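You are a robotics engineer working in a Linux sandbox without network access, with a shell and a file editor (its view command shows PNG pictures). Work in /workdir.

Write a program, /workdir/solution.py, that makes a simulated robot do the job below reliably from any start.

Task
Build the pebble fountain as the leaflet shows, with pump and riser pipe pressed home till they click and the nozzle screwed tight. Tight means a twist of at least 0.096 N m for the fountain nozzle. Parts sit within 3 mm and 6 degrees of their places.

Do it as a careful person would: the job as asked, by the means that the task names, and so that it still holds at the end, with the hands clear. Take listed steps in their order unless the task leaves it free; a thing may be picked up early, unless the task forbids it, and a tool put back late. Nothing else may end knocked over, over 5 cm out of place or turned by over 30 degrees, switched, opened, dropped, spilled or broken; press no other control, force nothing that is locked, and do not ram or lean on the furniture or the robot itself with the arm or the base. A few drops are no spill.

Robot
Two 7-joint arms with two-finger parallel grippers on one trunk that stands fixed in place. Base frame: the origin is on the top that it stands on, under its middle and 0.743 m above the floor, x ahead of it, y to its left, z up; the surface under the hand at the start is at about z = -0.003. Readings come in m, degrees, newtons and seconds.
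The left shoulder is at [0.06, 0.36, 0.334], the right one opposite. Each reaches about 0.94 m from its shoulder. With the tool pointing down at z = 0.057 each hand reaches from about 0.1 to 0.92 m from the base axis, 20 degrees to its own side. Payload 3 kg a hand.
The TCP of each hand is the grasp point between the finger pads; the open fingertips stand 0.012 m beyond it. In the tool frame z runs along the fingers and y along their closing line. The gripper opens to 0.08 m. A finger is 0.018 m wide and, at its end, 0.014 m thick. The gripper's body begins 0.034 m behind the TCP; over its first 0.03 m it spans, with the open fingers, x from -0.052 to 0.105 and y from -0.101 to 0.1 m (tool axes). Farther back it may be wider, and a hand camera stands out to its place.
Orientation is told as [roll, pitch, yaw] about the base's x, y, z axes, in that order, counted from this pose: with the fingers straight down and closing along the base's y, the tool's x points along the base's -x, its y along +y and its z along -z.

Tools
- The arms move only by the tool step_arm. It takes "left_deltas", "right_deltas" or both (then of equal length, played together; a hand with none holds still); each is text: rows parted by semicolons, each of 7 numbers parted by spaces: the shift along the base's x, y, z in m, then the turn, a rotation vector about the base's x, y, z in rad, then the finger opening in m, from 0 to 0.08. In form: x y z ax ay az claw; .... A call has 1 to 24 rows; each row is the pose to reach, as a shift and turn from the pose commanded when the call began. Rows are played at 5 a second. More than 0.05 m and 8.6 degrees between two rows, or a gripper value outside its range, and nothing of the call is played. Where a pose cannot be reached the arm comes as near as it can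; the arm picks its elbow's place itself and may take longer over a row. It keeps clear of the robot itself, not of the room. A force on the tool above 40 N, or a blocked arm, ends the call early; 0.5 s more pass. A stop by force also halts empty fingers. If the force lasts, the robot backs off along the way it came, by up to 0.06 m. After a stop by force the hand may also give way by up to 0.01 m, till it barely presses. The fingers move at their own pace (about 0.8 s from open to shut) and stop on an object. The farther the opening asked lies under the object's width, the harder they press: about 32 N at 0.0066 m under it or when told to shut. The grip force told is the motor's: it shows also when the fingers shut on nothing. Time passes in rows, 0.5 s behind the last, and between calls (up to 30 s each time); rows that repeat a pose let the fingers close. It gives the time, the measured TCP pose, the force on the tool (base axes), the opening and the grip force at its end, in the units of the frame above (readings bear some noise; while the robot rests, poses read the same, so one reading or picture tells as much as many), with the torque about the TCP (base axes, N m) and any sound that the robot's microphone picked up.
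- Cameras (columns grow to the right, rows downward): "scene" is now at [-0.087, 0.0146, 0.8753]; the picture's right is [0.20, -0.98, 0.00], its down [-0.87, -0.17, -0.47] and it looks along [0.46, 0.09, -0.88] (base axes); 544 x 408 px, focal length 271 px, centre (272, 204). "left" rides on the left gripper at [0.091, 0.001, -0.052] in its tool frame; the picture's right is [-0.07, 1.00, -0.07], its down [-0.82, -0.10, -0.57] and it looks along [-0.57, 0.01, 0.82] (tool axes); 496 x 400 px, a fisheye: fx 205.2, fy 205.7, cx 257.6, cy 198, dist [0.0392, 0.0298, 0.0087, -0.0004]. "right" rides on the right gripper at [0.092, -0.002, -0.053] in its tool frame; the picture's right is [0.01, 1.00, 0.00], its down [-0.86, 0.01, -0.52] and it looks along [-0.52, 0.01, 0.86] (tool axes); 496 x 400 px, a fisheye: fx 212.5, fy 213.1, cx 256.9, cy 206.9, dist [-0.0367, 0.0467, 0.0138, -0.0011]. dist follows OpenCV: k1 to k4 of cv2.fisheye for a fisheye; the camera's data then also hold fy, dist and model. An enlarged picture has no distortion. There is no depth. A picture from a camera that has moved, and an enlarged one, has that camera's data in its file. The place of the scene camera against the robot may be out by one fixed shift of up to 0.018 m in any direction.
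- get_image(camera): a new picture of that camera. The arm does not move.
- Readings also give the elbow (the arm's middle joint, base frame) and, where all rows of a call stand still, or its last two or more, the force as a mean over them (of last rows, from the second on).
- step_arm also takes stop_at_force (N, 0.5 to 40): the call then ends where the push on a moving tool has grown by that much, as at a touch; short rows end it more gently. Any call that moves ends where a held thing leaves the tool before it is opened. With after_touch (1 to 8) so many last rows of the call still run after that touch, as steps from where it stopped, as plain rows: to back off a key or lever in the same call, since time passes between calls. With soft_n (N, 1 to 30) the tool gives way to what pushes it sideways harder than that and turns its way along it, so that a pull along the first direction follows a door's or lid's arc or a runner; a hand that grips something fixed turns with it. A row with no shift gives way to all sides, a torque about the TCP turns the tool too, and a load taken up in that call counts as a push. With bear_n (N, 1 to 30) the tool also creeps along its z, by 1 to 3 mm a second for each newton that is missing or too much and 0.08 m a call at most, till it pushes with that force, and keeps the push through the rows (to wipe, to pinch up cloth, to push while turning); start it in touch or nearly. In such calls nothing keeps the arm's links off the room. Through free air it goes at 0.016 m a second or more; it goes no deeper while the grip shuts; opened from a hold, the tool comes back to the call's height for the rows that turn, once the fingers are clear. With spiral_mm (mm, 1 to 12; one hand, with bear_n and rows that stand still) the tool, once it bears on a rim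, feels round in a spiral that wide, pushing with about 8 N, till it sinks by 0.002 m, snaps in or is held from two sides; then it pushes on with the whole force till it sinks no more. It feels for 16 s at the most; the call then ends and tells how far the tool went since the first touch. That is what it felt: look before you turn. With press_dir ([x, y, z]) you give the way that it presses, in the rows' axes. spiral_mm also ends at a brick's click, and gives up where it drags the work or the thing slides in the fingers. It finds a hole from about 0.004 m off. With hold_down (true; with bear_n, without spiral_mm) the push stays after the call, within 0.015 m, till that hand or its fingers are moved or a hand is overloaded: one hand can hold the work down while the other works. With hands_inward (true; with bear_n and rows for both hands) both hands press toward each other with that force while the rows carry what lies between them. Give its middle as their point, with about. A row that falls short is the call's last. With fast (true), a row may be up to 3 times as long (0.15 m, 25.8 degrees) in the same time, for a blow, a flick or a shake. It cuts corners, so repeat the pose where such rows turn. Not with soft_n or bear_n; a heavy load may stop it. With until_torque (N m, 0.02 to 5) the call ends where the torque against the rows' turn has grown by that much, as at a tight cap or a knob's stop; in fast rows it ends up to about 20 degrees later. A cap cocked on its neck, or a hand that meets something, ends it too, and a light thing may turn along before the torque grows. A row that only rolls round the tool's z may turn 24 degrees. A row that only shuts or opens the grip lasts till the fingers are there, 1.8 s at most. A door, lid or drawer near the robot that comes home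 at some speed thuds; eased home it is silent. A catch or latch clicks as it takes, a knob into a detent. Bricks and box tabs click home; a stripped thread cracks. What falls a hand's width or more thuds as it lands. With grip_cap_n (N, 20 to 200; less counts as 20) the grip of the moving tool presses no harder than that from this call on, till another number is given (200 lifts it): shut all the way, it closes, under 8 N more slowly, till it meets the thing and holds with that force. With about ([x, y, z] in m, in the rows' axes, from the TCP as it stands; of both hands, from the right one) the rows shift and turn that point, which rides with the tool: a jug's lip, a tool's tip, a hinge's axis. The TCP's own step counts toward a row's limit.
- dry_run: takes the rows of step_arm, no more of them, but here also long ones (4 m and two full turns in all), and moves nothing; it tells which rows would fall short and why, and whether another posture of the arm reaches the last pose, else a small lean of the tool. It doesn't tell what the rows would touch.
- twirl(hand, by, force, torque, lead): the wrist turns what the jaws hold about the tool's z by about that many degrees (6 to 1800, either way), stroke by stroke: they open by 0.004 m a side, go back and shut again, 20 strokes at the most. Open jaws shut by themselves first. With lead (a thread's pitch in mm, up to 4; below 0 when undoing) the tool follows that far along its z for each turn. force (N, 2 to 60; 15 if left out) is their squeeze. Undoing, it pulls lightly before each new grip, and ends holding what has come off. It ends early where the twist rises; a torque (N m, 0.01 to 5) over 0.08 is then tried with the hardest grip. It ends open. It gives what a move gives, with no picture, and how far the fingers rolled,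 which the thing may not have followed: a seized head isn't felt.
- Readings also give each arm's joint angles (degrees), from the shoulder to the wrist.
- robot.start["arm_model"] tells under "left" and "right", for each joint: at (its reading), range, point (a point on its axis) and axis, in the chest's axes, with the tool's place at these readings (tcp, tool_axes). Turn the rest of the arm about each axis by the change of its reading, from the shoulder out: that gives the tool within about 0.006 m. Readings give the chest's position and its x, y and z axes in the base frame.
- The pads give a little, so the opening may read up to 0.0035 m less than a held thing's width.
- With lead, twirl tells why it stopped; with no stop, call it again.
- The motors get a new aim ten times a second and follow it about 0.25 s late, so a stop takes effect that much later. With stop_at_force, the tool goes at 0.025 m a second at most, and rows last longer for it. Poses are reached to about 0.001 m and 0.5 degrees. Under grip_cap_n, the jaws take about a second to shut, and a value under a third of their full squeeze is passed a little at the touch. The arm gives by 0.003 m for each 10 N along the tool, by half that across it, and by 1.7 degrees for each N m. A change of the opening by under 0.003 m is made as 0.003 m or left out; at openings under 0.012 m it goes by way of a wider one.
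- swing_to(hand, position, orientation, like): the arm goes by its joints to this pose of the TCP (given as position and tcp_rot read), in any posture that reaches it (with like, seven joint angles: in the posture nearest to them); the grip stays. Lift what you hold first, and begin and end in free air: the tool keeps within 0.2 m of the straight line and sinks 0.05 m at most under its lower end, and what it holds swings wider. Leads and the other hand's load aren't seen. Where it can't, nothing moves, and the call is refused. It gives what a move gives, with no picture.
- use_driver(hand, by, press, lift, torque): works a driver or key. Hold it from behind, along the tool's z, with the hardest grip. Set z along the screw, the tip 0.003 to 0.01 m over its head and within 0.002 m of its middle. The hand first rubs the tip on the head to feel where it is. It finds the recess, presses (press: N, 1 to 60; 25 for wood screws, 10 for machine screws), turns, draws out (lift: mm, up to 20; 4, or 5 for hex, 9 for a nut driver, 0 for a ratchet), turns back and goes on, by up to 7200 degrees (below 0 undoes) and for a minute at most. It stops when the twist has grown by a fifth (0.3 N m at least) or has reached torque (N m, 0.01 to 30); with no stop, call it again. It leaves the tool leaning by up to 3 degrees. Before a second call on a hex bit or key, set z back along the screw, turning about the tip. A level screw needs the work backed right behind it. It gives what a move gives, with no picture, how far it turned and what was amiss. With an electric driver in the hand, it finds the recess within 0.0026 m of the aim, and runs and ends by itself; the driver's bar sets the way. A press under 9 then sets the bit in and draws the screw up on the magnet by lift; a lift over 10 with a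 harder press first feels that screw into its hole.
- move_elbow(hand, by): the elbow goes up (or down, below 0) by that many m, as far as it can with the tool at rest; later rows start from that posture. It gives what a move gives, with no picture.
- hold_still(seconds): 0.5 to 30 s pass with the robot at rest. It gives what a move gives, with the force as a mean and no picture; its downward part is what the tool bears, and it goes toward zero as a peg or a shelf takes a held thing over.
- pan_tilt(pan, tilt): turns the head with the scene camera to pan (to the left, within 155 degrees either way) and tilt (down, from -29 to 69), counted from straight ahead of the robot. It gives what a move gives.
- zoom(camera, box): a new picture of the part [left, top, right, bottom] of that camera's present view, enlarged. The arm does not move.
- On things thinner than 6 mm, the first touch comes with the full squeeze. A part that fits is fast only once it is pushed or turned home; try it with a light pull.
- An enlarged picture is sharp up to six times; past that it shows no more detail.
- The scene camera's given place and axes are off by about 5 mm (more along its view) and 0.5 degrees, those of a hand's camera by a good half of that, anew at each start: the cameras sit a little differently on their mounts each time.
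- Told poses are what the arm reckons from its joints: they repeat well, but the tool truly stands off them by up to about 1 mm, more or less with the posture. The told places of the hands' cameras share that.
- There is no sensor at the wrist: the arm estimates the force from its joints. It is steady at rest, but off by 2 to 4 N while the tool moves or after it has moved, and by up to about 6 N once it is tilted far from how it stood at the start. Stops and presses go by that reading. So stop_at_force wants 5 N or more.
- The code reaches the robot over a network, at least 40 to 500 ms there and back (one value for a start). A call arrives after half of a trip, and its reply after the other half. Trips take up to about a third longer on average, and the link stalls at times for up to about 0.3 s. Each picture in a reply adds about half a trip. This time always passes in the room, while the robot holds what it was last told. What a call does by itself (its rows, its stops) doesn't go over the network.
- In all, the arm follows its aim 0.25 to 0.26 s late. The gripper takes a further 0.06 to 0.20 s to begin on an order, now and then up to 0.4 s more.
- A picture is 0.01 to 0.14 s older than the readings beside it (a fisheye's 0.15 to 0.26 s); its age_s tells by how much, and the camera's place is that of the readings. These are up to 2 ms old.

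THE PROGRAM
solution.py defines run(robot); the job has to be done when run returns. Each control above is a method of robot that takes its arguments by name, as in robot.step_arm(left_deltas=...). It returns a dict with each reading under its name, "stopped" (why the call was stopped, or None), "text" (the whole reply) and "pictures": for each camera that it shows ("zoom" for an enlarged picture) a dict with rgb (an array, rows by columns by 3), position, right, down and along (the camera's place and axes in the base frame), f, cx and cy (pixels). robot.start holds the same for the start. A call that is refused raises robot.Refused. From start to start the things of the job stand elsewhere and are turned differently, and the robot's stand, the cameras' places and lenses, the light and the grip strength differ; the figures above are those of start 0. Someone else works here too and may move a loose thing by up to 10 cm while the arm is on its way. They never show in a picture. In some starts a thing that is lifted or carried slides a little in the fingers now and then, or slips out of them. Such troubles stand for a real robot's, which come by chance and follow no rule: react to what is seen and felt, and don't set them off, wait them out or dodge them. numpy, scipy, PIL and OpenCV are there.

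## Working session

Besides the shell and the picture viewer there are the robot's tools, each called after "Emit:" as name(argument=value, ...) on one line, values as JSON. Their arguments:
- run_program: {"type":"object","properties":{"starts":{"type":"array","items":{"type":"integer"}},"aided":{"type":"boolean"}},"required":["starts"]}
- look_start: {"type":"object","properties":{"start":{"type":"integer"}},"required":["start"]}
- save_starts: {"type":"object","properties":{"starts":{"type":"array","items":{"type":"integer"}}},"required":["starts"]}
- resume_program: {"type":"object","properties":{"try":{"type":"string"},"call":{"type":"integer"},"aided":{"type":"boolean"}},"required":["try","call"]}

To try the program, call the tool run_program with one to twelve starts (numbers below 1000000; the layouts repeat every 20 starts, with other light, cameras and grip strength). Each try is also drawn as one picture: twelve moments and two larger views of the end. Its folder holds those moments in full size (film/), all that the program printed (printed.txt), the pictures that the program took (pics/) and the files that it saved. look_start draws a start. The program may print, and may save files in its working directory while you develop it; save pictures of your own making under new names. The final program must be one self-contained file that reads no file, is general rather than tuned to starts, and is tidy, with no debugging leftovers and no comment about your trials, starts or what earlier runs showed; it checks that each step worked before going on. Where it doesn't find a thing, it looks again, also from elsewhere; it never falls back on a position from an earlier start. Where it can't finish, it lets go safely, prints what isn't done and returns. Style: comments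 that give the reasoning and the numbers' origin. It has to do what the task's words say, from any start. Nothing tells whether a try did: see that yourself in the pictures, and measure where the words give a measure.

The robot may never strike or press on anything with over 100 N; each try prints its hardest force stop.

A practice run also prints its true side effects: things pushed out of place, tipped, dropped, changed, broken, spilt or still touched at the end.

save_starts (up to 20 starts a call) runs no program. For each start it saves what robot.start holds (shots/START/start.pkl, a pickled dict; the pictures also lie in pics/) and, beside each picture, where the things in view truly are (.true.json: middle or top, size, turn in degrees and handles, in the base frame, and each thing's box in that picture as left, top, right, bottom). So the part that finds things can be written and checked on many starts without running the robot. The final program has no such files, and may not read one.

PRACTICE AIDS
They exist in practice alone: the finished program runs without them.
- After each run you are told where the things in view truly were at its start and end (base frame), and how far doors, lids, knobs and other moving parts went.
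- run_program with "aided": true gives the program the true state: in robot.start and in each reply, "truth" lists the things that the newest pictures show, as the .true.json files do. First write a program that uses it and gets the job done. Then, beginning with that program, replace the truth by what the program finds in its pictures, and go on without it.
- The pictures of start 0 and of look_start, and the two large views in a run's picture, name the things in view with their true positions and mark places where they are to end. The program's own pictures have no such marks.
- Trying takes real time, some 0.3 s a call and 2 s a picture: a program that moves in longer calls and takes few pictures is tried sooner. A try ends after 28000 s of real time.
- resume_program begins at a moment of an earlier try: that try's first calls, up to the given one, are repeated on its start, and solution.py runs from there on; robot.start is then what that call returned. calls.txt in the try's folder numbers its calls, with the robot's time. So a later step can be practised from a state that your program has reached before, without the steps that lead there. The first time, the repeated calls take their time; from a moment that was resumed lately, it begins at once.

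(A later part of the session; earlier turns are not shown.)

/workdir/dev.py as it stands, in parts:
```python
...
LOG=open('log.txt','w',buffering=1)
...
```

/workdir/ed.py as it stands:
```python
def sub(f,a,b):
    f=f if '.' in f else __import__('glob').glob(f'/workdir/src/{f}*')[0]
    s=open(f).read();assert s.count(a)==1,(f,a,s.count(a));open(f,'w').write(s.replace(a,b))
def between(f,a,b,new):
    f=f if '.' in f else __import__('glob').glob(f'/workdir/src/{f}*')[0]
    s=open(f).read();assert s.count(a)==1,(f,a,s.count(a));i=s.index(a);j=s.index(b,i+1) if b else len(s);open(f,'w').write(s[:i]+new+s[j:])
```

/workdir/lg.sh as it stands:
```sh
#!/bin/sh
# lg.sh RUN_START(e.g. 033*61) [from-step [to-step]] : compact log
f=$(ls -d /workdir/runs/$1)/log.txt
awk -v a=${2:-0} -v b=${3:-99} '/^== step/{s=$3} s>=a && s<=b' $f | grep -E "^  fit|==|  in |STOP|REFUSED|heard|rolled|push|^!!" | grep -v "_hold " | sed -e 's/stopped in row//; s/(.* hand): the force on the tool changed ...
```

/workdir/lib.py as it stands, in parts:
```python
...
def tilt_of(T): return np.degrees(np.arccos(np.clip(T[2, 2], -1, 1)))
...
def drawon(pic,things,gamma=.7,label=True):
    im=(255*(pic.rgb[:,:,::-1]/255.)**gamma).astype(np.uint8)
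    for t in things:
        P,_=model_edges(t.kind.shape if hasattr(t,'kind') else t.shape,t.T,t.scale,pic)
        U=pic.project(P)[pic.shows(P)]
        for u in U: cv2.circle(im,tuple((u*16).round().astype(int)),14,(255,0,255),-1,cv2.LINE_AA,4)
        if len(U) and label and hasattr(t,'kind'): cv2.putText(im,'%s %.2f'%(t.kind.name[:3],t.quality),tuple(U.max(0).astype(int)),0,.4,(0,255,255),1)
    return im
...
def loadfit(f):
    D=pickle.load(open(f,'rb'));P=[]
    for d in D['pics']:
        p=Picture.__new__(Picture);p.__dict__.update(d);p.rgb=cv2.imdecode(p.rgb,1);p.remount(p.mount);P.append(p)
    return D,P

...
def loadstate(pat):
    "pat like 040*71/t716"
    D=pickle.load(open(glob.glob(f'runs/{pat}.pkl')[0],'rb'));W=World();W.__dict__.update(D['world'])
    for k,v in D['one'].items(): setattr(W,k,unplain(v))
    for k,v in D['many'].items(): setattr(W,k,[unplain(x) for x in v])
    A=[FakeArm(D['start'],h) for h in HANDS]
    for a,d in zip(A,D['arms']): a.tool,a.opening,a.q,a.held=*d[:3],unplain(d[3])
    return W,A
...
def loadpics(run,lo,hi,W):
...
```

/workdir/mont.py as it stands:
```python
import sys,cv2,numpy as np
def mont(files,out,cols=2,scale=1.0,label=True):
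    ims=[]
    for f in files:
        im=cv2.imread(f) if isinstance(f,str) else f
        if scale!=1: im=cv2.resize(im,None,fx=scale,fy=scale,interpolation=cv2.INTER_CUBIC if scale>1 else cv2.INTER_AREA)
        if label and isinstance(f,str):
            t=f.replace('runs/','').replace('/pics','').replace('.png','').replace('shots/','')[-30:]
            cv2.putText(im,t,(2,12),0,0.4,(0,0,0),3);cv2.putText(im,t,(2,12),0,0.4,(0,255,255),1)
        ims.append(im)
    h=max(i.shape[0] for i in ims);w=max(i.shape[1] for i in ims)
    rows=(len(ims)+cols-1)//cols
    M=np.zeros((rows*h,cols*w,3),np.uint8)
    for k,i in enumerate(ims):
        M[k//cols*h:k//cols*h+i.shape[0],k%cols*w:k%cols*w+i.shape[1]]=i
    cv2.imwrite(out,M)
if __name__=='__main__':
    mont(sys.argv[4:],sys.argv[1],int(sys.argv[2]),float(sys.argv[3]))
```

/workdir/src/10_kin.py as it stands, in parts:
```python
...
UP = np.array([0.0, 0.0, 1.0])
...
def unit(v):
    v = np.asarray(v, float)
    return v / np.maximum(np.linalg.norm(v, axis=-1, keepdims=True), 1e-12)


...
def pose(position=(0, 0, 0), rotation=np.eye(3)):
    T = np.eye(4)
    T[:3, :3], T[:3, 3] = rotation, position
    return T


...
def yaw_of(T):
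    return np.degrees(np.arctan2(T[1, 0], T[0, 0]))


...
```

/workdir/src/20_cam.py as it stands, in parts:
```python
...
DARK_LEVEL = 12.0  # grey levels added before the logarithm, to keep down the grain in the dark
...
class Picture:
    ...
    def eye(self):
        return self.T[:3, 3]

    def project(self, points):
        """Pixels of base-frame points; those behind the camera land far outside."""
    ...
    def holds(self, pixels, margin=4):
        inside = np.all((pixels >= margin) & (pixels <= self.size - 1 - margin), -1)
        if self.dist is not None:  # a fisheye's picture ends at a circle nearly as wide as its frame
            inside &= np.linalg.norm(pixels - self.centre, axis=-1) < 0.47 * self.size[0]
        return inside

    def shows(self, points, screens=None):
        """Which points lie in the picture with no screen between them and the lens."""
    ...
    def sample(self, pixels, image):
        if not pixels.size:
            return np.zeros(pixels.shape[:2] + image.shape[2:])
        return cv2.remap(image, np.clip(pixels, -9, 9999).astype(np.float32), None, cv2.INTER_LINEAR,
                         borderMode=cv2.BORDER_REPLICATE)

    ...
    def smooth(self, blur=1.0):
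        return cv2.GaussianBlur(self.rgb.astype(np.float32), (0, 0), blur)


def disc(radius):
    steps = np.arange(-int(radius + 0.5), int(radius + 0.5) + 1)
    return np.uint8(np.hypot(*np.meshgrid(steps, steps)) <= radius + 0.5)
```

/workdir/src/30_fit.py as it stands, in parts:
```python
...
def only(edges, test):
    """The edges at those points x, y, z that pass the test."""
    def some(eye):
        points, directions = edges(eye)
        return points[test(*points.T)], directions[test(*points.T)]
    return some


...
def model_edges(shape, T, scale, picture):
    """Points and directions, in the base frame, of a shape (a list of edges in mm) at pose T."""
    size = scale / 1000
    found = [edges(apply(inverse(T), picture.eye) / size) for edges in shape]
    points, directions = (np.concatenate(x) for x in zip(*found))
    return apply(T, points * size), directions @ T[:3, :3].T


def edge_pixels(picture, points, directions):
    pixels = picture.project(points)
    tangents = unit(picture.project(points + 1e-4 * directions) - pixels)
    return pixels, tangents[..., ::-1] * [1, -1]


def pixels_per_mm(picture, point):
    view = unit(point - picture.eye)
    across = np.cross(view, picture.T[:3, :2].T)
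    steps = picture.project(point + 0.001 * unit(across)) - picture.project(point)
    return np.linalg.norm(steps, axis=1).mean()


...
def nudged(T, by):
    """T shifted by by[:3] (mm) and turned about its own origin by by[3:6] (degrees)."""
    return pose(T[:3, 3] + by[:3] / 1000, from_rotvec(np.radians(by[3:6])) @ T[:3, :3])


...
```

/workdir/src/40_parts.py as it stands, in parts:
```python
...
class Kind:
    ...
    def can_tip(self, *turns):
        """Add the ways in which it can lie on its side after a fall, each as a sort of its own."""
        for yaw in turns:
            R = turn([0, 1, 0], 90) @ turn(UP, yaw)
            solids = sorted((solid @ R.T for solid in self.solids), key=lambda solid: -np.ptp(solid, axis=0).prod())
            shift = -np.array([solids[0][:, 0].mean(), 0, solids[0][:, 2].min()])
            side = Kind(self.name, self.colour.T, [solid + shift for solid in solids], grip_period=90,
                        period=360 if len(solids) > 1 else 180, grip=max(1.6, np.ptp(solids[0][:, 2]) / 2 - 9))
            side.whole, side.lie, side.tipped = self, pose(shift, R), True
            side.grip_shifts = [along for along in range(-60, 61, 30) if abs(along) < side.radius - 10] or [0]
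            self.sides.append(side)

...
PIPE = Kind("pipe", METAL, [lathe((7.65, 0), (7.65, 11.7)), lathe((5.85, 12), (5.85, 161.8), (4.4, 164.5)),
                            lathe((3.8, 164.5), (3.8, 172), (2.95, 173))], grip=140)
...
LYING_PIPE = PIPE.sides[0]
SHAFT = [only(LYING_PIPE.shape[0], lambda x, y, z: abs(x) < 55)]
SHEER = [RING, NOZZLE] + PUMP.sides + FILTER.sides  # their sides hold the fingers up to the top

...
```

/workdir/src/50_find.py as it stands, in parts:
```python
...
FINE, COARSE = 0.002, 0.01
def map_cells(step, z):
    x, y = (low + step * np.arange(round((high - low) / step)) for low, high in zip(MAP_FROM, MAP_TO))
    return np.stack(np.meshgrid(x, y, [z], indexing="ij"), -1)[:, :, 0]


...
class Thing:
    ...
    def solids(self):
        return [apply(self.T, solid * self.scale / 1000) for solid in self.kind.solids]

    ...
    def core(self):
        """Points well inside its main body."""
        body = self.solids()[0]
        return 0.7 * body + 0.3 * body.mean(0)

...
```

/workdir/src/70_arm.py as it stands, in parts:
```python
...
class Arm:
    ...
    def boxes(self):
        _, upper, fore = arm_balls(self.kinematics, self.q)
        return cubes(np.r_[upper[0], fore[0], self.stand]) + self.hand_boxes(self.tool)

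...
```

Emit:
run_program(starts=[125,123,124,130])

```text
start 125: the program ran to its end; ended at 315 s after 192 calls; force stops 0; side effects: none; picture: runs/052_start125/film.png
truly, at the start (base frame, m): fountain basin middle [0.384, 0.085, 0.021], turned -107.0 degrees; filter cartridge middle [0.139, 0.061, 0.007], turned -85.0 degrees; filter cartridge middle [0.12, -0.19, 0.007], turned 1.0 degrees; fountain deck middle [0.255, 0.391, 0.001], turned 174.0 degrees; candle cup middle [0.242, -0.352, -0.003], turned -154.0 degrees; tea light middle [0.536, 0.119, -0.001], turned -148.0 degrees; candle cup middle [0.16, -0.264, -0.003], turned 88.0 degrees; tea light middle [0.533, 0.009, -0.001], turned 153.0 degrees; grey pebble middle [0.364, -0.153, 0.0], turned 33.0 degrees; spacer ring middle [0.546, 0.524, -0.003], turned 134.0 degrees; red pebble middle [0.375, -0.267, 0.0], turned -174.0 degrees; spacer ring middle [0.531, 0.241, -0.003], turned -157.0 degrees; white pebble middle [0.195, -0.127, -0.001], turned -156.0 degrees; spacer ring middle [0.591, 0.202, -0.003], turned -141.0 degrees; black pebble middle [0.012, -0.107, -0.001], turned -34.0 degrees; spacer ring middle [0.527, 0.182, -0.003], turned -91.0 degrees
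truly, at the end (base frame, m): fountain basin middle [0.384, 0.084, 0.021], turned -107.0 degrees; filter cartridge middle [0.139, 0.061, 0.007], turned -85.0 degrees; filter cartridge middle [0.12, -0.19, 0.007], turned 1.0 degrees; fountain deck middle [0.255, 0.391, 0.001], turned 174.0 degrees; candle cup middle [0.242, -0.352, -0.003], turned -154.0 degrees; tea light middle [0.536, 0.119, -0.001], turned -148.0 degrees; candle cup middle [0.16, -0.264, -0.003], turned 88.0 degrees; tea light middle [0.533, 0.009, -0.001], turned 153.0 degrees; grey pebble middle [0.364, -0.153, 0.0], turned 33.0 degrees; spacer ring middle [0.546, 0.524, -0.003], turned 134.0 degrees; red pebble middle [0.375, -0.267, 0.0], turned -174.0 degrees; spacer ring middle [0.531, 0.241, -0.003], turned -157.0 degrees; white pebble middle [0.195, -0.127, -0.001], turned -156.0 degrees; spacer ring middle [0.591, 0.202, -0.003], turned -141.0 degrees; black pebble middle [0.012, -0.107, -0.001], turned -34.0 degrees; spacer ring middle [0.527, 0.182, -0.003], turned -91.0 degrees
dev drop pipe at [0.53 0.45 0.25]
steps 2 calls 192 real 309 cpu 86 MB 439

start 123: the program ran to its end; ended at 874 s after 399 calls; force stops 0; side effects: none; picture: runs/052_start123/film.png
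truly, at the start (base frame, m): fountain basin middle [0.393, -0.2, 0.028], turned -86.0 degrees; filter cartridge middle [0.157, 0.071, 0.013], turned -146.0 degrees; filter cartridge middle [0.213, 0.057, 0.013], turned 145.0 degrees; fountain deck middle [0.174, 0.204, 0.007], turned 13.0 degrees; candle cup middle [0.365, -0.537, 0.003], turned 70.0 degrees; tea light middle [0.518, -0.231, 0.005], turned -16.0 degrees; candle cup middle [0.296, -0.428, 0.003], turned -164.0 degrees; tea light middle [0.401, -0.364, 0.005], turned 141.0 degrees; grey pebble middle [0.515, -0.359, 0.006], turned -175.0 degrees; spacer ring middle [0.495, -0.072, 0.003], turned -129.0 degrees; red pebble middle [0.443, -0.511, 0.006], turned 117.0 degrees; spacer ring middle [0.581, 0.185, 0.003], turned -125.0 degrees; white pebble middle [0.259, -0.529, 0.005], turned -125.0 degrees; spacer ring middle [0.356, 0.037, 0.003], turned -64.0 degrees; black pebble middle [0.516, -0.666, 0.005], turned -163.0 degrees; spacer ring middle [0.549, -0.014, 0.003], turned 2.0 degrees
truly, at the end (base frame, m): fountain basin middle [0.393, -0.199, 0.028], turned -86.0 degrees; filter cartridge middle [0.157, 0.071, 0.013], turned -146.0 degrees; filter cartridge middle [0.213, 0.057, 0.013], turned 145.0 degrees; fountain deck middle [0.174, 0.204, 0.007], turned 13.0 degrees; candle cup middle [0.365, -0.537, 0.003], turned 70.0 degrees; tea light middle [0.518, -0.231, 0.005], turned -16.0 degrees; candle cup middle [0.296, -0.428, 0.003], turned -164.0 degrees; tea light middle [0.401, -0.364, 0.005], turned 141.0 degrees; grey pebble middle [0.515, -0.359, 0.006], turned -175.0 degrees; spacer ring middle [0.495, -0.072, 0.003], turned -129.0 degrees; red pebble middle [0.443,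 -0.511, 0.006], turned 117.0 degrees; spacer ring middle [0.581, 0.185, 0.003], turned -125.0 degrees; white pebble middle [0.259, -0.529, 0.005], turned -125.0 degrees; spacer ring middle [0.356, 0.037, 0.003], turned -64.0 degrees; black pebble middle [0.516, -0.666, 0.005], turned -163.0 degrees; spacer ring middle [0.55, -0.014, 0.003], turned 2.0 degrees
dev drop pipe at [0.43 0.25 0.26]
the pipe slipped out of the fingers
the pipe slipped out of the fingers
the pipe is not where it seemed to be
the pipe is not where it seemed to be
the pipe is not where it seemed to be
the pipe is not where it seemed to be
no pipe can be reached
Not done: pipe, deck, grey pebble, ring, red pebble, ring, white pebble, ring, black pebble, ring, yellow pebble, nozzle, cup, cup, tea light, tea light
steps 1 calls 399 real 935 cpu 368 MB 509

start 124: the program ran to its end; ended at 785 s after 462 calls; force stops 0; side effects: none; picture: runs/052_start124/film.png
truly, at the start (base frame, m): fountain basin middle [0.227, 0.113, 0.025], turned 5.0 degrees; filter cartridge middle [0.021, 0.199, 0.01], turned 131.0 degrees; filter cartridge middle [0.093, -0.111, 0.01], turned 179.0 degrees; fountain deck middle [0.21, 0.339, 0.004], turned -77.0 degrees; candle cup middle [0.46, -0.204, 0.0], turned -47.0 degrees; tea light middle [0.25, -0.037, 0.002], turned -12.0 degrees; candle cup middle [0.41, -0.281, 0.0], turned 4.0 degrees; tea light middle [0.43, 0.034, 0.002], turned -91.0 degrees; grey pebble middle [0.297, -0.156, 0.003], turned -87.0 degrees; red pebble middle [0.45, -0.113, 0.003], turned 151.0 degrees; white pebble middle [0.307, -0.273, 0.002], turned -51.0 degrees; spacer ring middle [0.459, 0.278, 0.0], turned -49.0 degrees; black pebble middle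 [0.122, -0.237, 0.002], turned 14.0 degrees; spacer ring middle [0.513, 0.427, 0.0], turned -62.0 degrees; yellow pebble middle [0.014, -0.155, 0.002], turned -79.0 degrees; fountain pump middle [0.182, -0.15, 0.013], turned 118.0 degrees
truly, at the end (base frame, m): fountain basin middle [0.227, 0.113, 0.025], turned 5.0 degrees; filter cartridge middle [0.021, 0.199, 0.01], turned 131.0 degrees; filter cartridge middle [0.093, -0.111, 0.01], turned 179.0 degrees; fountain deck middle [0.21, 0.339, 0.004], turned -77.0 degrees; candle cup middle [0.46, -0.204, 0.0], turned -47.0 degrees; tea light middle [0.57, 0.229, 0.002], turned -42.0 degrees; candle cup middle [0.41, -0.281, 0.0], turned 4.0 degrees; tea light middle [0.43, 0.034, 0.002], turned -91.0 degrees; grey pebble middle [0.297, -0.156, 0.003], turned -87.0 degrees; spacer ring middle [0.317, 0.509, 0.0], turned 162.0 degrees; red pebble middle [0.45, -0.113, 0.003], turned 151.0 degrees; spacer ring middle [0.344, 0.434, 0.009], turned -46.0 degrees; white pebble middle [0.307, -0.273, 0.002], turned -51.0 degrees; spacer ring middle [0.459, 0.278, 0.0], turned -49.0 degrees; black pebble middle [0.122, -0.237, 0.002], turned 14.0 degrees; spacer ring middle [0.513, 0.427, 0.0], turned -62.0 degrees
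dev drop pipe at [0.28 0.23 0.25]
the pipe is not where it seemed to be
no pipe can be reached
the pipe is not where it seemed to be
the pipe is not where it seemed to be
the pipe is not where it seemed to be
no pipe can be reached
the pipe is not where it seemed to be
Not done: pipe, deck, grey pebble, ring, red pebble, ring, white pebble, ring, black pebble, ring, yellow pebble, nozzle, cup, cup, tea light, tea light
steps 1 calls 462 real 973 cpu 414 MB 602

start 130: the program ran to its end; ended at 902 s after 462 calls; force stops 0; side effects: none; picture: runs/052_start130/film.png
truly, at the start (base frame, m): fountain basin middle [0.336, 0.132, 0.03], turned -81.0 degrees; filter cartridge middle [0.123, 0.173, 0.016], turned 19.0 degrees; filter cartridge middle [0.16, 0.128, 0.016], turned -107.0 degrees; fountain deck middle [0.225, 0.415, 0.009], turned 100.0 degrees; candle cup middle [0.215, 0.013, 0.006], turned 102.0 degrees; tea light middle [0.367, -0.055, 0.007], turned -116.0 degrees; candle cup middle [0.202, -0.366, 0.006], turned -124.0 degrees; tea light middle [0.42, -0.127, 0.007], turned -107.0 degrees; grey pebble middle [0.279, -0.126, 0.008], turned -67.0 degrees; spacer ring middle [0.522, 0.305, 0.005], turned -61.0 degrees; red pebble middle [0.521, -0.16, 0.008], turned 25.0 degrees; spacer ring middle [0.538, 0.466, 0.005], turned -64.0 degrees; white pebble middle [0.502, 0.106, 0.008], turned 152.0 degrees; spacer ring middle [0.526, 0.248, 0.005], turned -88.0 degrees; black pebble middle [0.369, -0.221, 0.008], turned 16.0 degrees; spacer ring middle [0.47, 0.268, 0.005], turned 87.0 degrees
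truly, at the end (base frame, m): fountain basin middle [0.335, 0.132, 0.03], turned -81.0 degrees; filter cartridge middle [0.123, 0.173, 0.016], turned 19.0 degrees; filter cartridge middle [0.16, 0.128, 0.016], turned -107.0 degrees; fountain deck middle [0.225, 0.415, 0.009], turned 100.0 degrees; candle cup middle [0.215, 0.013, 0.006], turned 102.0 degrees; tea light middle [0.367, -0.055, 0.007], turned -116.0 degrees; candle cup middle [0.202, -0.366, 0.006], turned -124.0 degrees; tea light middle [0.42, -0.127, 0.007], turned -107.0 degrees; grey pebble middle [0.171, -0.089, 0.008], turned 0.0 degrees; spacer ring middle [0.522, 0.305, 0.005], turned -61.0 degrees; red pebble middle [0.521, -0.16, 0.008], turned 25.0 degrees; spacer ring middle [0.538, 0.466, 0.005], turned -64.0 degrees; white pebble middle [0.502, 0.106, 0.008], turned 152.0 degrees; spacer ring middle [0.526, 0.248, 0.005], turned -88.0 degrees; black pebble middle [0.369, -0.221, 0.008], turned 16.0 degrees; spacer ring middle [0.47, 0.268, 0.005], turned 87.0 degrees
dev drop pipe at [0.34 0.19 0.26]
the pipe is not where it seemed to be
the pipe is not where it seemed to be
no pipe can be reached
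the pipe is not where it seemed to be
the pipe is not where it seemed to be
no pipe can be reached
the pipe is not where it seemed to be
Not done: pipe, deck, grey pebble, ring, red pebble, ring, white pebble, ring, black pebble, ring, yellow pebble, nozzle, cup, cup, tea light, tea light
steps 1 calls 462 real 991 cpu 393 MB 594
```

```bash
cd /workdir && for s in 125 123 124 130; do echo "# $s"; W=125 ./lg.sh "052*$s" 1 1 | grep -v "whole\|REFUSED\|== step\|seat" | head -22; done; ls runs/052_start124/film
```

```text
# 125
014_examine0 0.67/0.47 mv [-0.4 -0.1 -0.3] at [533.9 451.3 -0.2] -0.0 sc 0.966
015_take 0.83/0.66 mv [-0.3 0.3 -0.5 0.3 0.9 -0.2] at [533.9 451.3 -0.4] 0.0 sc 0.963
134 209 jaws<take<fetch l [534.4 451. 247.9] F [-1.4, -0.1, -2.0] w 0.0801 0.0 {'heard': 'thud'}
!! dev drop pipe at [0.53 0.45 0.25]
016_examine0 0.71/0.48 mv [ 0.6 -0.1 -0.4] at [533.2 451.2 -0.3] -0.0 sc 0.966
017_take 0.77/0.62 mv [-0. -0.1 -0.9 0.2 0.8 -0.4] at [533.5 451.1 -0.8] 0.0 sc 0.961
188 302 feel_down<insert l [382.9 85.9 176.2] F [-1.3, 0.2, -0.1] w 0.0112 37.7 STOP 10 
 in pipe: left 1.0 short 0.0 depth 9.7 off [-0.99 -0.59 -0.72] 0.00 err [ 0.56 -0.24] [ 0.19 0.16 -0. ]
189 306 push<press_home l [383.3 86. 176.2] F [-0.4, 0.0, -0.4] w 0.0112 37.8 STOP 14 
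190 310 push<press_home l [383.5 84.9 175. ] F [-0.4, -3.5, -0.7] w 0.0112 38.4 STOP 21 
# 123
014_examine0 0.63/0.37 mv [-0.4 0.3 -0.2] at [431.8 253.1 6.8] 0.0 sc 0.998
015_take 0.92/0.68 mv [ 0.2 -0.1 -0.5 0.6 0.3 -0.3] at [431.7 253. 6.5] 0.0 sc 0.995
131 261 jaws<take<fetch l [432.2 253.1 258.1] F [-1.4, 0.9, 0.7] w 0.0801 0.1 {'heard': 'thud'}
!! dev drop pipe at [0.43 0.25 0.26]
016_examine0 0.73/0.40 mv [ 0.5 -0.6 -0.2] at [431.7 253.8 6.7] 0.0 sc 0.998
017_take 0.81/0.67 mv [ 0.6 -0. -0.5 0.2 -0.1 -0.3] at [432.3 253.4 6.5] -0.0 sc 0.995
172 354 move<rise<lift_off l [431.2 253.9 198.9] F [-0.7, 0.4, 1.4] w 0.0 21.8 STOP 6 (left hand): the held thing left the to
!! the pipe slipped out of the fingers
018_examine0 0.66/0.37 mv [ 0.7 -0.9 -0.3] at [432.2 254.6 6.7] -0.0 sc 0.998
019_take 0.87/0.64 mv [ 0.7 -0.2 -0.5 0.5 0.2 -0.3] at [432.9 254.5 6.5] 0.0 sc 0.995
216 455 swing_to<travel<visit<insert l [477.4 81.3 236.2] F [-0.8, 1.2, 1.1] w 0.0 22.2 STOP stopped (left hand): the held th
!! the pipe slipped out of the fingers
020_sizeup 0.52/0.37 mv [ 0.3 -3.3 -0.1] at [523.7 68.1 8.1] 96.1 sc 0.998
 in sizeup [523.55 77.49 6.97] 94.8 roll 1.3 tilt 6.2
 in plan 5.4 fit left lean 24 [0.52 0.07 0.01] [ 0.39 -0.2 0.04] 0s
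021_examine1 0.39/0.27 mv [0.2 1.5 0.5] at [523.9 69.6 8.1] 96.6 sc 0.998
!! the pipe is not where it seemed to be
022_examine0 0.39/0.21 mv [ 0.5 -0.3 -0.3] at [404.3 437.5 6.7] -0.0 sc 0.998
!! the pipe is not where it seemed to be
 in plan 17.1 stand left lean 30 [0.45 0.44 0.01] [ 0.41 -0.01 -0. ] 3s
023_examine0 0.32/0.18 mv [-2. -0.5 0.7] at [457.9 453.6 7.7] 0.0 sc 0.998
!! the pipe is not where it seemed to be
# 124
 in plan 11.5 fit left lean 0 [0.39 0.45 0. ] [0.23 0.11 0.03] 0s
014_examine0 0.75/0.42 mv [ 0.4 -0.3 -0.4] at [390.2 454.3 2.3] -0.0 sc 0.999
 in plan 10.2 fit left lean 0 [0.39 0.45 0. ] [0.23 0.11 0.03] 0s
015_take 0.83/0.63 mv [-0.2 -0.4 -0.4 -0. 0.3 -0.2] at [390. 453.9 2.3] -0.0 sc 0.997
146 236 jaws<take<fetch l [284.6 233.6 248.2] F [0.3, 0.4, 0.1] w 0.0801 0.0 {'heard': 'thud'}
!! dev drop pipe at [0.28 0.23 0.25]
016_sizeup 0.34/0.22 mv [ 0.1 -0. -0.1] at [293.1 181.8 -2.3] -86.5 sc 0.999
 in sizeup [272.55 168.4 3.04] 104.7 roll -0.0 tilt 4.5
!! the pipe is not where it seemed to be
 in plan none pipe
!! no pipe can be reached
017_sizeup 0.35/0.29 mv [ 2.5 -1.3 -0.1] at [290.8 133.4 27.9] 92.3 sc 0.999
 in sizeup [272.97 167.29 3.04] 104.7 roll -0.5 tilt 2.0
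!! the pipe is not where it seemed to be
018_sizeup 0.62/0.49 mv [ 1.7 0. -0.8] at [236. 182.7 8.1] 5.3 sc 0.999
 in sizeup [235.38 188.92 3.04] 6.1 roll 0.1 tilt 3.0
 in plan 14.0 lay right lean 3 [0.24 0.18 0.01] [ 0.53 0.13 -0.01] 1s
019_examine1 0.00/0.00 mv [ 0. -1.3 -0.5] at [236. 181.5 8.1] 4.8 sc 0.999
!! the pipe is not where it seemed to be
020_sizeup 0.39/0.35 mv [ 0. -0.2 -0.4] at [105.7 115.5 14.8] 94.9 sc 0.999
 in sizeup [104.65 124.98 3.04] 94.7 roll -0.1 tilt 0.0
!! the pipe is not where it seemed to be
# 130
014_examine0 0.72/0.41 mv [-0.7 -0. 0.6] at [376.1 535.4 10. ] 0.0 sc 0.962
015_take 0.83/0.69 mv [-0. -0.1 -0.5 0.1 0.9 -0.3] at [376.4 535.6 8.9] 0.0 sc 0.960
133 237 jaws<take<fetch l [341.2 190. 260.1] F [1.2, 0.4, -0.6] w 0.0799 0.1 {'heard': 'thud'}
!! dev drop pipe at [0.34 0.19 0.26]
016_sizeup 0.44/0.32 mv [-0.1 0.2 -0.1] at [313.9 388.1 2.6] -84.1 sc 0.962
 in sizeup [314.83 364.38 0.16] 93.0 roll -0.2 tilt 1.5
 in plan 36.7 drag right lean 25 [0.31 0.39 0. ] [0.28 0.39 0. ] 2s
017_examine1 0.34/0.29 mv [ 0.5 0.8 -0.3] at [314.5 388.9 2.6] -84.4 sc 0.962
!! the pipe is not where it seemed to be
018_sizeup 0.50/0.36 mv [-0.2 1.9 -1.2] at [324.5 303.4 9.6] 102.4 sc 0.962
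 in sizeup [313.78 327.24 0.16] 90.2 roll 0.3 tilt 7.0
 in plan 13.4 lay right lean 7 [0.32 0.3 0.01] [ 0.49 -0.31 0. ] 2s
019_examine1 0.30/0.19 mv [ 1. -2.2 -0. ] at [325.5 301.2 9.6] 102.4 sc 0.962
!! the pipe is not where it seemed to be
 in plan none pipe
!! no pipe can be reached
020_sizeup 0.51/0.35 mv [-0.3 1.4 -0.1] at [324.2 302.9 9.6] 102.3 sc 0.962
 in sizeup [313.22 323.38 0.16] 89.9 roll -0.3 tilt 5.8
 in plan 14.1 lay right lean 6 [0.32 0.3 0.01] [ 0.49 -0.31 0. ] 2s
021_examine1 0.39/0.22 mv [ 0.4 -2.1 0.6] at [324.6 300.8 9.6] 102.9 sc 0.962
!! the pipe is not where it seemed to be
022_examine0 0.24/0.14 mv [ 1.4 -0.1 0.1] at [321.8 243.6 9.8] 0.0 sc 0.962
00_0s.png
01_24s.png
02_59s.png
03_82s.png
04_102s.png
05_165s.png
06_230s.png
07_303s.png
08_375s.png
09_489s.png
10_682s.png
11_785s.png
```

```bash
cd /workdir && cat > tmp/v.py <<'EOF'
exec(open('lib.py').read())
ims=[]
for s,n,k in ((123,20,0),(123,21,0),(124,16,1),(124,17,1),(130,16,0),(130,18,0),(130,18,1),(130,19,0)):
    D,P=loadfit(glob.glob('runs/052_start%d/f01_%03d_*.pkl'%(s,n))[0]);p=P[k]
    im=drawon(p,[Thing(PIPE.sides[0],D['T'],D['scale'])],label=False)
    ims.append(im[::-1,::-1])
mont(ims,'tmp/a.png',4,.72)
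EOF
./py tmp/v.py
```

```text
(no output)
```

View /workdir/tmp/a.png

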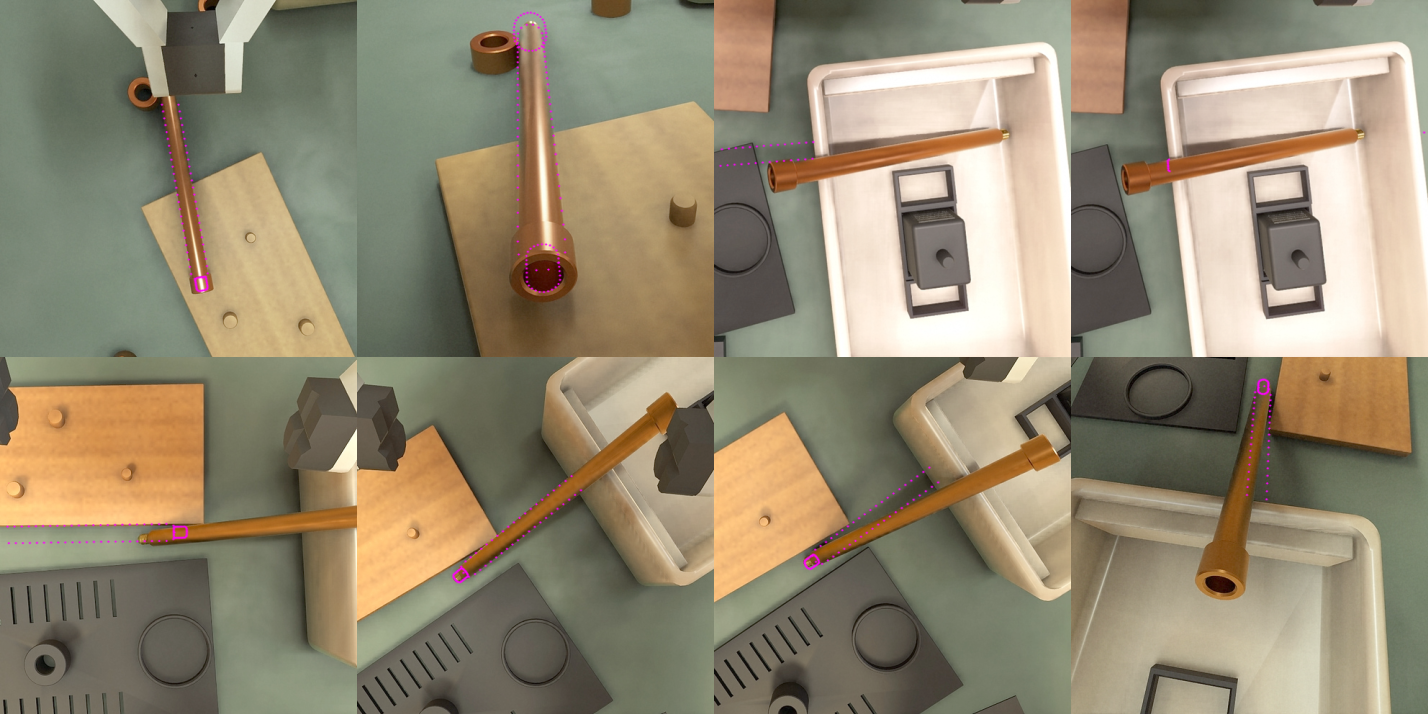

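```bash
cd /workdir && sed -n '61,200p' lib.py | grep -n "def loadstate\|def loadpics\|def restock" -A14 | cut -d- -f2- | cut -c1-260 | head -50; sed -n 47,100p src/20_cam.py | grep -v '^$'; ls runs/052_start1{23,24,30}/[st][0-9]*.pkl runs/051_start125/[st][0-9]*.pkl | sed 's/runs\///; s/.pkl//; s/_start//' | tr '\n' ' '
```

```text
3:def loadstate(pat):
    "pat like 040*71/t716"
    D=pickle.load(open(glob.glob(f'runs/{pat}.pkl')[0],'rb'));W=World();W.__dict__.update(D['world'])
    for k,v in D['one'].items(): setattr(W,k,unplain(v))
    for k,v in D['many'].items(): setattr(W,k,[unplain(x) for x in v])
    A=[FakeArm(D['start'],h) for h in HANDS]
    for a,d in zip(A,D['arms']): a.tool,a.opening,a.q,a.held=*d[:3],unplain(d[3])
    return W,A
import json,os
12:def loadpics(run,lo,hi,W):
    "survey pictures of a run, from its pics folder"
    D=pickle.load(open(glob.glob(f'runs/{run}/s*.pkl')[0],'rb'));st=D['start'];A=[FakeArm(st,h) for h in HANDS];out=[];br={}
    for h in HANDS:
        tool=pose(st[h+'_position'],Rotation.from_euler('xyz',st[h+'_tcp_rot'],degrees=True).as_matrix()@FINGERS_DOWN);br[h]=Picture(st['pictures'][h],tool@SIGHT).bracket
    for f in sorted(glob.glob(f'runs/{run}/pics/*.png'),key=lambda f:int(os.path.basename(f).split('_')[0])):
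        n,key=os.path.basename(f)[:-4].split('_')
        if key!='zoom': cam=key
        if not lo<=int(n)<=hi: continue
        d=json.load(open(f[:-3]+'json'));d['rgb']=cv2.imread(f)[:,:,::-1];car=None if cam=='scene' else Picture(d).T@inverse(br[cam])
        sc=cubes(POST_BALLS[:-1])
        for a in A:
            T,u,fo=arm_balls(a.kinematics,PARKED);sc+=cubes(a.stand)
            sc+=[car@inverse(SIGHT)@B for B in PALM+fingers(.08)] if a.hand==cam else cubes(np.r_[u[0],fo[0]])+[T[0]@B for B in PALM+fingers(.08)]
        p=Picture(d,car,W.mounts[cam],sc,key!='zoom');p.n=n
-
1):
    "replay survey number k of a run, in the state of a dump"
    W,A=loadstate(run+'/'+dump);D=pickle.load(open(glob.glob(f'runs/{run}/{dump}.pkl')[0],'rb'));W.fallen={KINDS[n] for n in D['fallen']}
    fs=sorted((int(os.path.basename(f).split('_')[0]),f) for f in glob.glob(f'runs/{run}/pics/*.png'))
    ns=[n for n,f in fs if 'scene' in f][2:]
    def pics(n):
        P=loadpics(run,n,n+30,W);i=9
        while i+1<len(P) and P[i].whole and not P[i+1].whole and P[i].eye[2]>.42 and P[i].dist is not None: i+=2
        return P[:i]
    W.first_parts=loadstate(run+"/s%d"%min(int(os.path.basename(f)[1:-4]) for f in glob.glob(f"runs/{run}/s*.pkl")))[0].loose;W.first_pictures=[p for p in pics(ns[0]) if not p.whole];P=pics(ns[k]);W.mistaken=[];t=time.time();W.take_stock(P);print('stock %.0fs'
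    return W,A,P
def moves(W,A,seat,parts):
    "plan all moves of a step; returns text, part"
    J=Job.__new__(Job);J.world,J.arms,J.calibrated=W,A,True;out=''
    for _ in range(6):
    def holds(self, pixels, margin=4):
        inside = np.all((pixels >= margin) & (pixels <= self.size - 1 - margin), -1)
        if self.dist is not None:  # a fisheye's picture ends at a circle nearly as wide as its frame
            inside &= np.linalg.norm(pixels - self.centre, axis=-1) < 0.47 * self.size[0]
        return inside
    def shows(self, points, screens=None):
        """Which points lie in the picture with no screen between them and the lens."""
        seen = self.holds(self.project(points))
        if len(points) and self.screens:
            boxes, middle = np.array(screens or self.screens), points.mean(0)
            aside = np.cross(boxes[:, :3, 3] - self.eye, unit(middle - self.eye))
            room = np.linalg.norm(aside, axis=1) - np.linalg.norm(boxes[:, :3, :3], axis=(1, 2))
            housing = 0.02 / np.linalg.norm(points - self.eye, axis=1)
            for into in np.linalg.inv(boxes[room < np.linalg.norm(points - middle, axis=1).max()]):
                rays = into[:3, :3] @ (points - self.eye).T + 1e-12
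                closest, half = -apply(into, self.eye)[:, None] / rays, 1 / abs(rays)
                enter, leave = (closest - half).max(0), (closest + half).min(0)
                seen &= (enter < housing) | (enter > np.minimum(leave, 1))
        return seen
    def frame(self, points):
        """The box for an enlarged picture of some points."""
        pixels = self.project(points)
        low = np.clip(pixels.min(0), 0, self.size - 40)
        return np.r_[low, np.clip(pixels.max(0), low + 40, self.size)].astype(int).tolist()
    def sample(self, pixels, image):
        if not pixels.size:
            return np.zeros(pixels.shape[:2] + image.shape[2:])
        return cv2.remap(image, np.clip(pixels, -9, 9999).astype(np.float32), None, cv2.INTER_LINEAR,
                         borderMode=cv2.BORDER_REPLICATE)
    def marked(self, points, mask):
        """Which points fall on the true pixels of a mask."""
        pixels = self.project(points)
        u = np.clip(np.rint(pixels), 0, self.size - 1).astype(int)
        return mask[u[..., 1], u[..., 0]] & self.holds(pixels, 0)
    def silhouette(self, clouds, grow=0):
        """The mask of some convex clouds, grown by so many pixels."""
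        mask = np.zeros(self.rgb.shape[:2], np.uint8)
        for cloud in clouds:
            if self.dist is not None and len(cloud) < 10:  # a fisheye bends long straight edges
                cloud = np.linspace(cloud[:, None], cloud[None], 7).reshape(-1, 3)
            pixels = self.project(cloud)
            if self.holds(pixels, 0).any():
                cv2.fillConvexPoly(mask, cv2.convexHull(np.rint(pixels.clip(-9999, 9999)).astype(np.int32)), 1)
        return cv2.dilate(mask, disc(grow)) > 0
    def smooth(self, blur=1.0):
        return cv2.GaussianBlur(self.rgb.astype(np.float32), (0, 0), blur)
051125/s128 051125/s160 051125/s210 051125/s260 051125/s304 051125/s340 051125/s457 051125/s614 051125/s693 051125/s767 051125/s832 051125/s86 051125/t276 051125/t304 051125/t420 051125/t577 051125/t654 051125/t730 051125/t793 051125/t868 051125/t98 052123/s118 052123/s160 052123/s202 052123/s244 052123/s287 052123/s321 052123/s355 052123/s391 052123/s85 052123/t131 052123/t172 052123/t216 052123/t256 052123/t292 052123/t326 052123/t362 052123/t398 052124/s128 052124/s174 052124/s208 052124/s245 052124/s288 052124/s339 052124/s383 052124/s446 052124/s88 052124/t146 052124/t180 052124/t208 052124/t251 052124/t301 052124/t345 052124/t406 052124/t460 052130/s117 052130/s161 052130/s205 052130/s247 052130/s284 052130/s335 052130/s381 052130/s445 052130/s84 052130/t133 052130/t175 052130/t218 052130/t247 052130/t297 052130/t343 052130/t408 052130/t459 
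```

```bash
cd /workdir && cat >> src/50_find.py <<'EOF'


def orange(picture, blur):
    """Red over blue, in logarithms. Copper has more of it than anything it can lie on, and shade hardly changes it."""
    return np.float32(np.log(picture.smooth(blur) + DARK_LEVEL) @ [1, 0, -1])


def copper_bars(pictures, cells):
    """For each cell in space, the share of the pictures that show a narrow bar of copper there."""
    votes, voters = np.zeros(cells.shape[:-1]), np.full(cells.shape[:-1], 2.0)
    for picture in pictures:
        size = pixels_per_mm(picture, picture.eye - picture.T[:3, 2] * picture.eye[2] / picture.T[2, 2])
        bars = cv2.morphologyEx(orange(picture, 1.5 * size), cv2.MORPH_TOPHAT, disc(11 * size))
        bars = cv2.dilate(np.clip(bars / 0.5, 0, 1), disc(4 * size))  # the cameras disagree by about that many mm
        pixels = picture.project(cells.reshape(len(cells), -1, 3))
        held = picture.holds(pixels).reshape(votes.shape)
        votes += held * picture.sample(pixels, bars).reshape(votes.shape)
        voters += held
    return votes / voters


def fallen_pipe(pictures, earlier, table, scale):
    """The best line of copper that was not there earlier: a fallen pipe may lean on things at any slope."""
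    cells = map_cells(COARSE, table + 0.006)[:, :, None] + COARSE * np.arange(13)[:, None] * UP
    new = copper_bars(pictures, cells) - copper_bars(earlier, cells)
    best = np.column_stack(np.unravel_index(np.argsort(-new.ravel())[:250], new.shape))
    a, b = (best[k] for k in np.triu_indices(len(best), 1))
    apart = abs(np.linalg.norm(b - a, axis=1) - 12) < 5
    middles, axes = (a + b)[apart] / 2, unit((b - a)[apart])
    lines = middles + np.linspace(-8, 8, 17)[:, None, None] * axes
    scores = ndimage.map_coordinates(np.pad(new, ((1, 1), (1, 1), (0, 1))), (lines + [1, 1, 0]).T, order=1, mode="nearest")
    scores = np.mean(scores * (lines.T[2] > -0.7), 1) * (abs(axes[:, 2]) < 0.85)
    middle, axis = middles[scores.argmax()], axes[scores.argmax()]
    return Thing(LYING_PIPE, lying_along(cells[0, 0, 0] + COARSE * middle, axis), scale, scores.max())


def lying_along(middle, axis):
    """The pose of a pipe that lies with the middle of its shaft there."""
    across = unit(np.cross(UP, axis))
    return pose(middle, np.c_[axis, across, np.cross(axis, across)]) @ pose(-LYING_PIPE.lie[2, 3] / 1000 * UP)
EOF
cat >> lib.py <<'EOF'
def surveys(run):
    W,A=loadstate(run+"/s%d"%min(int(os.path.basename(f)[1:-4]) for f in glob.glob(f"runs/{run}/s*.pkl")))
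    ns=[n for n,f in sorted((int(os.path.basename(f).split('_')[0]),f) for f in glob.glob(f'runs/{run}/pics/*.png')) if 'scene' in f][2:]
    def pics(k):
        P=loadpics(run,ns[k],ns[k]+30,W);i=9
        while i+1<len(P) and P[i].whole and not P[i+1].whole and P[i].eye[2]>.42 and P[i].dist is not None: i+=2
        return P[:i]
    return W,pics,len(ns)
def crop(p,t,size=200,things=None):
    u=p.project(t.place);r=int(pixels_per_mm(p,t.place)*230)
    return cv2.resize(cv2.getRectSubPix(drawon(p,things or [t],label=False),(r,r),tuple(u)),(size,size))
EOF
cat > tmp/v.py <<'EOF'
exec(open('lib.py').read())
ims=[]
for run,ks in (('052*123',(1,3,4)),('052*124',(1,2,3)),('052*130',(1,2,3)),('051*125',(1,2,3,4,6,7))):
    W,pics,n=surveys(run);P0=pics(0)
    for k in ks:
        k+=run=='051*125'
        P=pics(k);t=time.time();r=fallen_pipe(P,P0,W.table,W.scale)
        print(run,k,len(P),'%.1fs q %.2f'%(time.time()-t,r.quality),1000*r.place,'%.1f tilt %.1f'%(yaw_of(r.T)%180,tilt_of(r.T)))
        p=max([p for p in P if p.shows(r.core()).all()] or P,key=lambda p:pixels_per_mm(p,r.place))
        ims.append(crop(p,r))
mont(ims,'tmp/a.png',5,1)
EOF
timeout 500 ./py tmp/v.py
```

```text
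052*123 1 17 1.1s q 0.22 [170.   711.42 102.72] 90.0 tilt 14.0
052*123 3 17 1.2s q 0.53 [530.    40.    -2.46] 90.0 tilt 0.0
052*123 4 17 1.2s q 0.58 [530.    40.    -2.46] 90.0 tilt 0.0
052*124 1 17 1.2s q 0.66 [294.79 142.89  34.07] 94.1 tilt 29.7
052*124 2 17 1.1s q 0.63 [294.79 142.89  34.07] 94.1 tilt 29.7
052*124 3 17 1.2s q 0.67 [294.79 142.89  34.07] 94.1 tilt 29.7
052*130 1 17 1.1s q 0.60 [325.36 281.79  41.28] 96.3 tilt 33.5
052*130 2 17 1.1s q 0.58 [325.36 281.79  41.28] 96.3 tilt 33.5
052*130 3 17 1.1s q 0.56 [325.36 281.79  41.28] 96.3 tilt 33.5
051*125 2 17 1.1s q 0.50 [500.   261.15   1.05] 90.0 tilt 11.3
051*125 3 19 1.3s q 0.61 [505.04 270.48  -4.04] 85.2 tilt 4.7
051*125 4 19 1.3s q 0.63 [180.    95.    -9.06] 163.3 tilt 0.0
051*125 5 19 1.4s q 0.61 [ 425.   -395.     -9.06] 71.6 tilt 0.0
051*125 7 19 1.3s q 0.61 [495.    15.    -9.06] 111.0 tilt 0.0
051*125 8 17 1.2s q 0.57 [495.    15.    -9.06] 108.4 tilt 0.0
```

View /workdir/tmp/a.png

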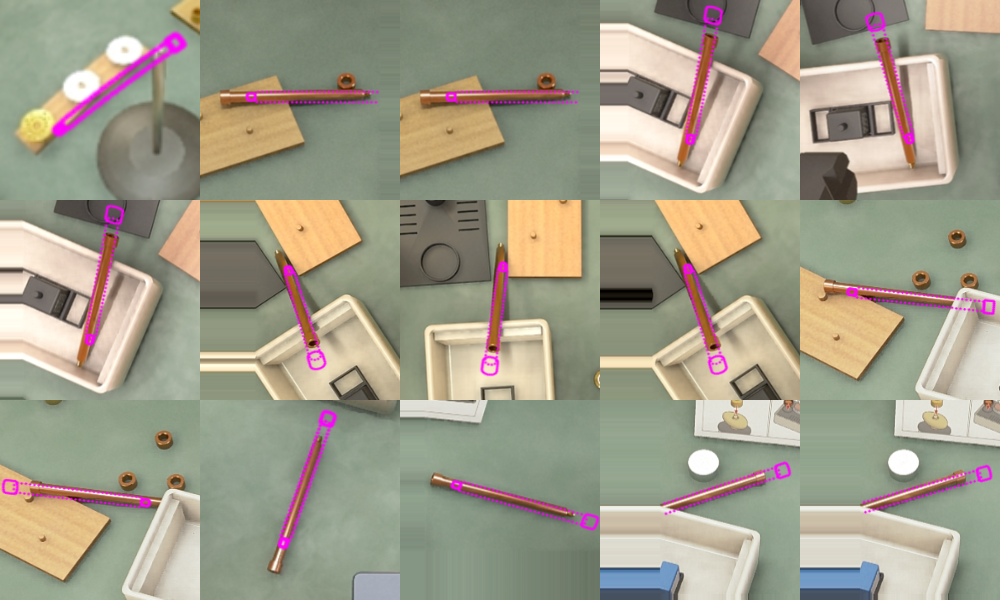

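```bash
cd /workdir && cat > tmp/e.py <<'EOF'
exec(open('ed.py').read())
sub('40','''            shift = -np.array([solids[0][:, 0].mean(), 0, solids[0][:, 2].min()])
''','''            low, high = solids[0].min(0), solids[0].max(0)
            shift = -np.array([(low[0] + high[0]) / 2, 0, low[2]])
''')
sub('40','''grip=max(1.6, np.ptp(solids[0][:, 2]) / 2 - 9))''','''grip=max(1.6, (high[2] - low[2]) / 2 - 9))''')
sub('40','''SHAFT = [only(LYING_PIPE.shape[0], lambda x, y, z: abs(x) < 55)]
''','')
between('50','def fallen_pipe(',None,'''def lying_along(middle, axis):
    """The pose of a pipe that lies with the middle of its shaft there."""
    axis, across = unit(axis), unit(np.cross(UP, axis))
    return pose(middle, np.c_[axis, across, np.cross(axis, across)]) @ pose(-LYING_PIPE.lie[2, 3] / 1000 * UP)


def fallen_pipe(pictures, earlier, table, scale):
    """The best line of copper that was not there earlier: a fallen pipe may lean on things at any slope."""
    cells = map_cells(COARSE, table + 0.006)[:, :, None] + COARSE * np.arange(13)[:, None] * UP
    new = copper_bars(pictures, cells) - copper_bars(earlier, cells)
    best = np.column_stack(np.unravel_index(np.argsort(-new.ravel())[:250], new.shape))
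    a, b = (best[k] for k in np.triu_indices(len(best), 1))
    middles, axes = (a + b) / 2, unit(b - a)
    lines = (middles + np.arange(-8, 9)[:, None, None] * axes).T  # the pipe is 17 cells long
    scores = np.mean(ndimage.map_coordinates(new, lines, order=1, mode="nearest") * (lines[2] > -0.7), 1)
    k = np.argmax(scores * (abs(axes[:, 2]) < 0.85))
    return Thing(LYING_PIPE, lying_along(cells[0, 0, 0] + COARSE * middles[k], axes[k]), scale, scores[k])


def outline_contrast(pipe, picture, image, reach):
    """How much more copper there is `reach` mm inside a pipe's outline than outside it; 1 if plainly so all round."""
    steps = []
    for edges in pipe.kind.shape:
        points, directions = model_edges([edges], pipe.T, pipe.scale, picture)
        pixels, normals = edge_pixels(picture, points, directions)
        outward = normals * np.sign(np.sum(normals * (pixels - pixels.mean(0))))
        inside, outside = picture.sample(pixels + np.multiply.outer([-reach, reach], outward), image)
        steps.append(np.tanh((inside - outside) / 0.3) * picture.holds(pixels))
    return np.concatenate(steps).mean()


def traced(pipe, pictures):
    """The fallen pipe, laid onto some close pictures from coarse to fine, with either end ahead."""
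    def at(x):
        return pipe.at(lying_along(x[:3] / 1000, x[3:]))

    def misfit(x, views):
        return -np.mean([outline_contrast(at(x), *view) for view in views]) + (np.linalg.norm(x[3:]) / 80 - 1) ** 2

    guesses = [np.r_[1000 * pipe.boxes()[0][:3, 3], way * pipe.T[:3, 0]] for way in (80, -80)]
    for reach in (5, 2.5, 1.2):
        sizes = [reach * pixels_per_mm(picture, pipe.place) for picture in pictures]
        views = [(picture, orange(picture, 0.7 * size), size) for picture, size in zip(pictures, sizes)]
        found = [optimize.minimize(misfit, x, (views,), "Nelder-Mead", tol=0.2,
                                   options=dict(initial_simplex=x + 2 * reach * np.eye(7, 6))) for x in guesses]
        guesses = [best.x for best in found]
    print('  in traced', np.round([-best.fun for best in found], 2), file=LOG)  #DEV
    best = min(found, key=lambda best: best.fun)
    return Thing(pipe.kind, at(best.x).T, pipe.scale, -best.fun)
''')
EOF
./py tmp/e.py; cat > tmp/v.py <<'EOF'
exec(open('lib.py').read());LOG=sys.stdout
ims=[];rng=np.random.default_rng(0)
for run,k,ns in (('052*123',3,(20,20)),('052*124',1,(16,17)),('052*130',1,(18,20))):
    W,pics,n=surveys(run);r=fallen_pipe(pics(k),pics(0),W.table,W.scale)
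    for n in ns:
        D,P=loadfit(glob.glob('runs/%s/f01_%03d_*.pkl'%(run,n))[0])
        for j in range(2):
            t=time.time();g=r.at(nudged(r.T,j*rng.normal(0,[5,5,4,3,3,3])));f=traced(g,P)
            print(run,n,'%.1fs'%(time.time()-t),1000*f.place,'%.1f tilt %.1f'%(yaw_of(f.T),tilt_of(f.T)))
        ims+=[crop(p,f,230) for p in P]
mont(ims,'tmp/a.png',6,1)
EOF
timeout 500 ./py tmp/v.py | paste - -
```

```text
  in traced [0.43 0.5 ]	052*123 20 1.3s [526.99  45.08  -5.15] -84.8 tilt 4.0
  in traced [0.44 0.5 ]	052*123 20 1.2s [527.12  44.96  -5.42] -84.8 tilt 3.9
  in traced [0.43 0.5 ]	052*123 20 1.2s [526.99  45.08  -5.15] -84.8 tilt 4.0
  in traced [0.44 0.5 ]	052*123 20 1.0s [526.86  44.99  -5.09] -84.6 tilt 3.8
  in traced [0.84 0.68]	052*124 16 0.7s [294.93 135.64  33.68] -86.0 tilt 23.3
  in traced [0.84 0.68]	052*124 16 0.8s [294.84 135.74  33.43] -86.0 tilt 23.0
  in traced [0.84 0.67]	052*124 17 0.8s [294.98 135.31  34.19] -85.9 tilt 23.7
  in traced [0.85 0.67]	052*124 17 1.0s [294.87 135.69  33.51] -85.9 tilt 23.0
  in traced [0.82 0.67]	052*130 18 0.8s [323.69 288.05  37.83] 97.9 tilt 30.6
  in traced [0.64 0.67]	052*130 18 0.8s [323.94 285.17  40.11] -81.7 tilt 35.0
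  in traced [0.74 0.59]	052*130 20 0.7s [323.36 287.93  37.43] 98.0 tilt 31.5
  in traced [0.73 0.59]	052*130 20 1.1s [323.19 289.16  36.4 ] 98.1 tilt 31.7
```

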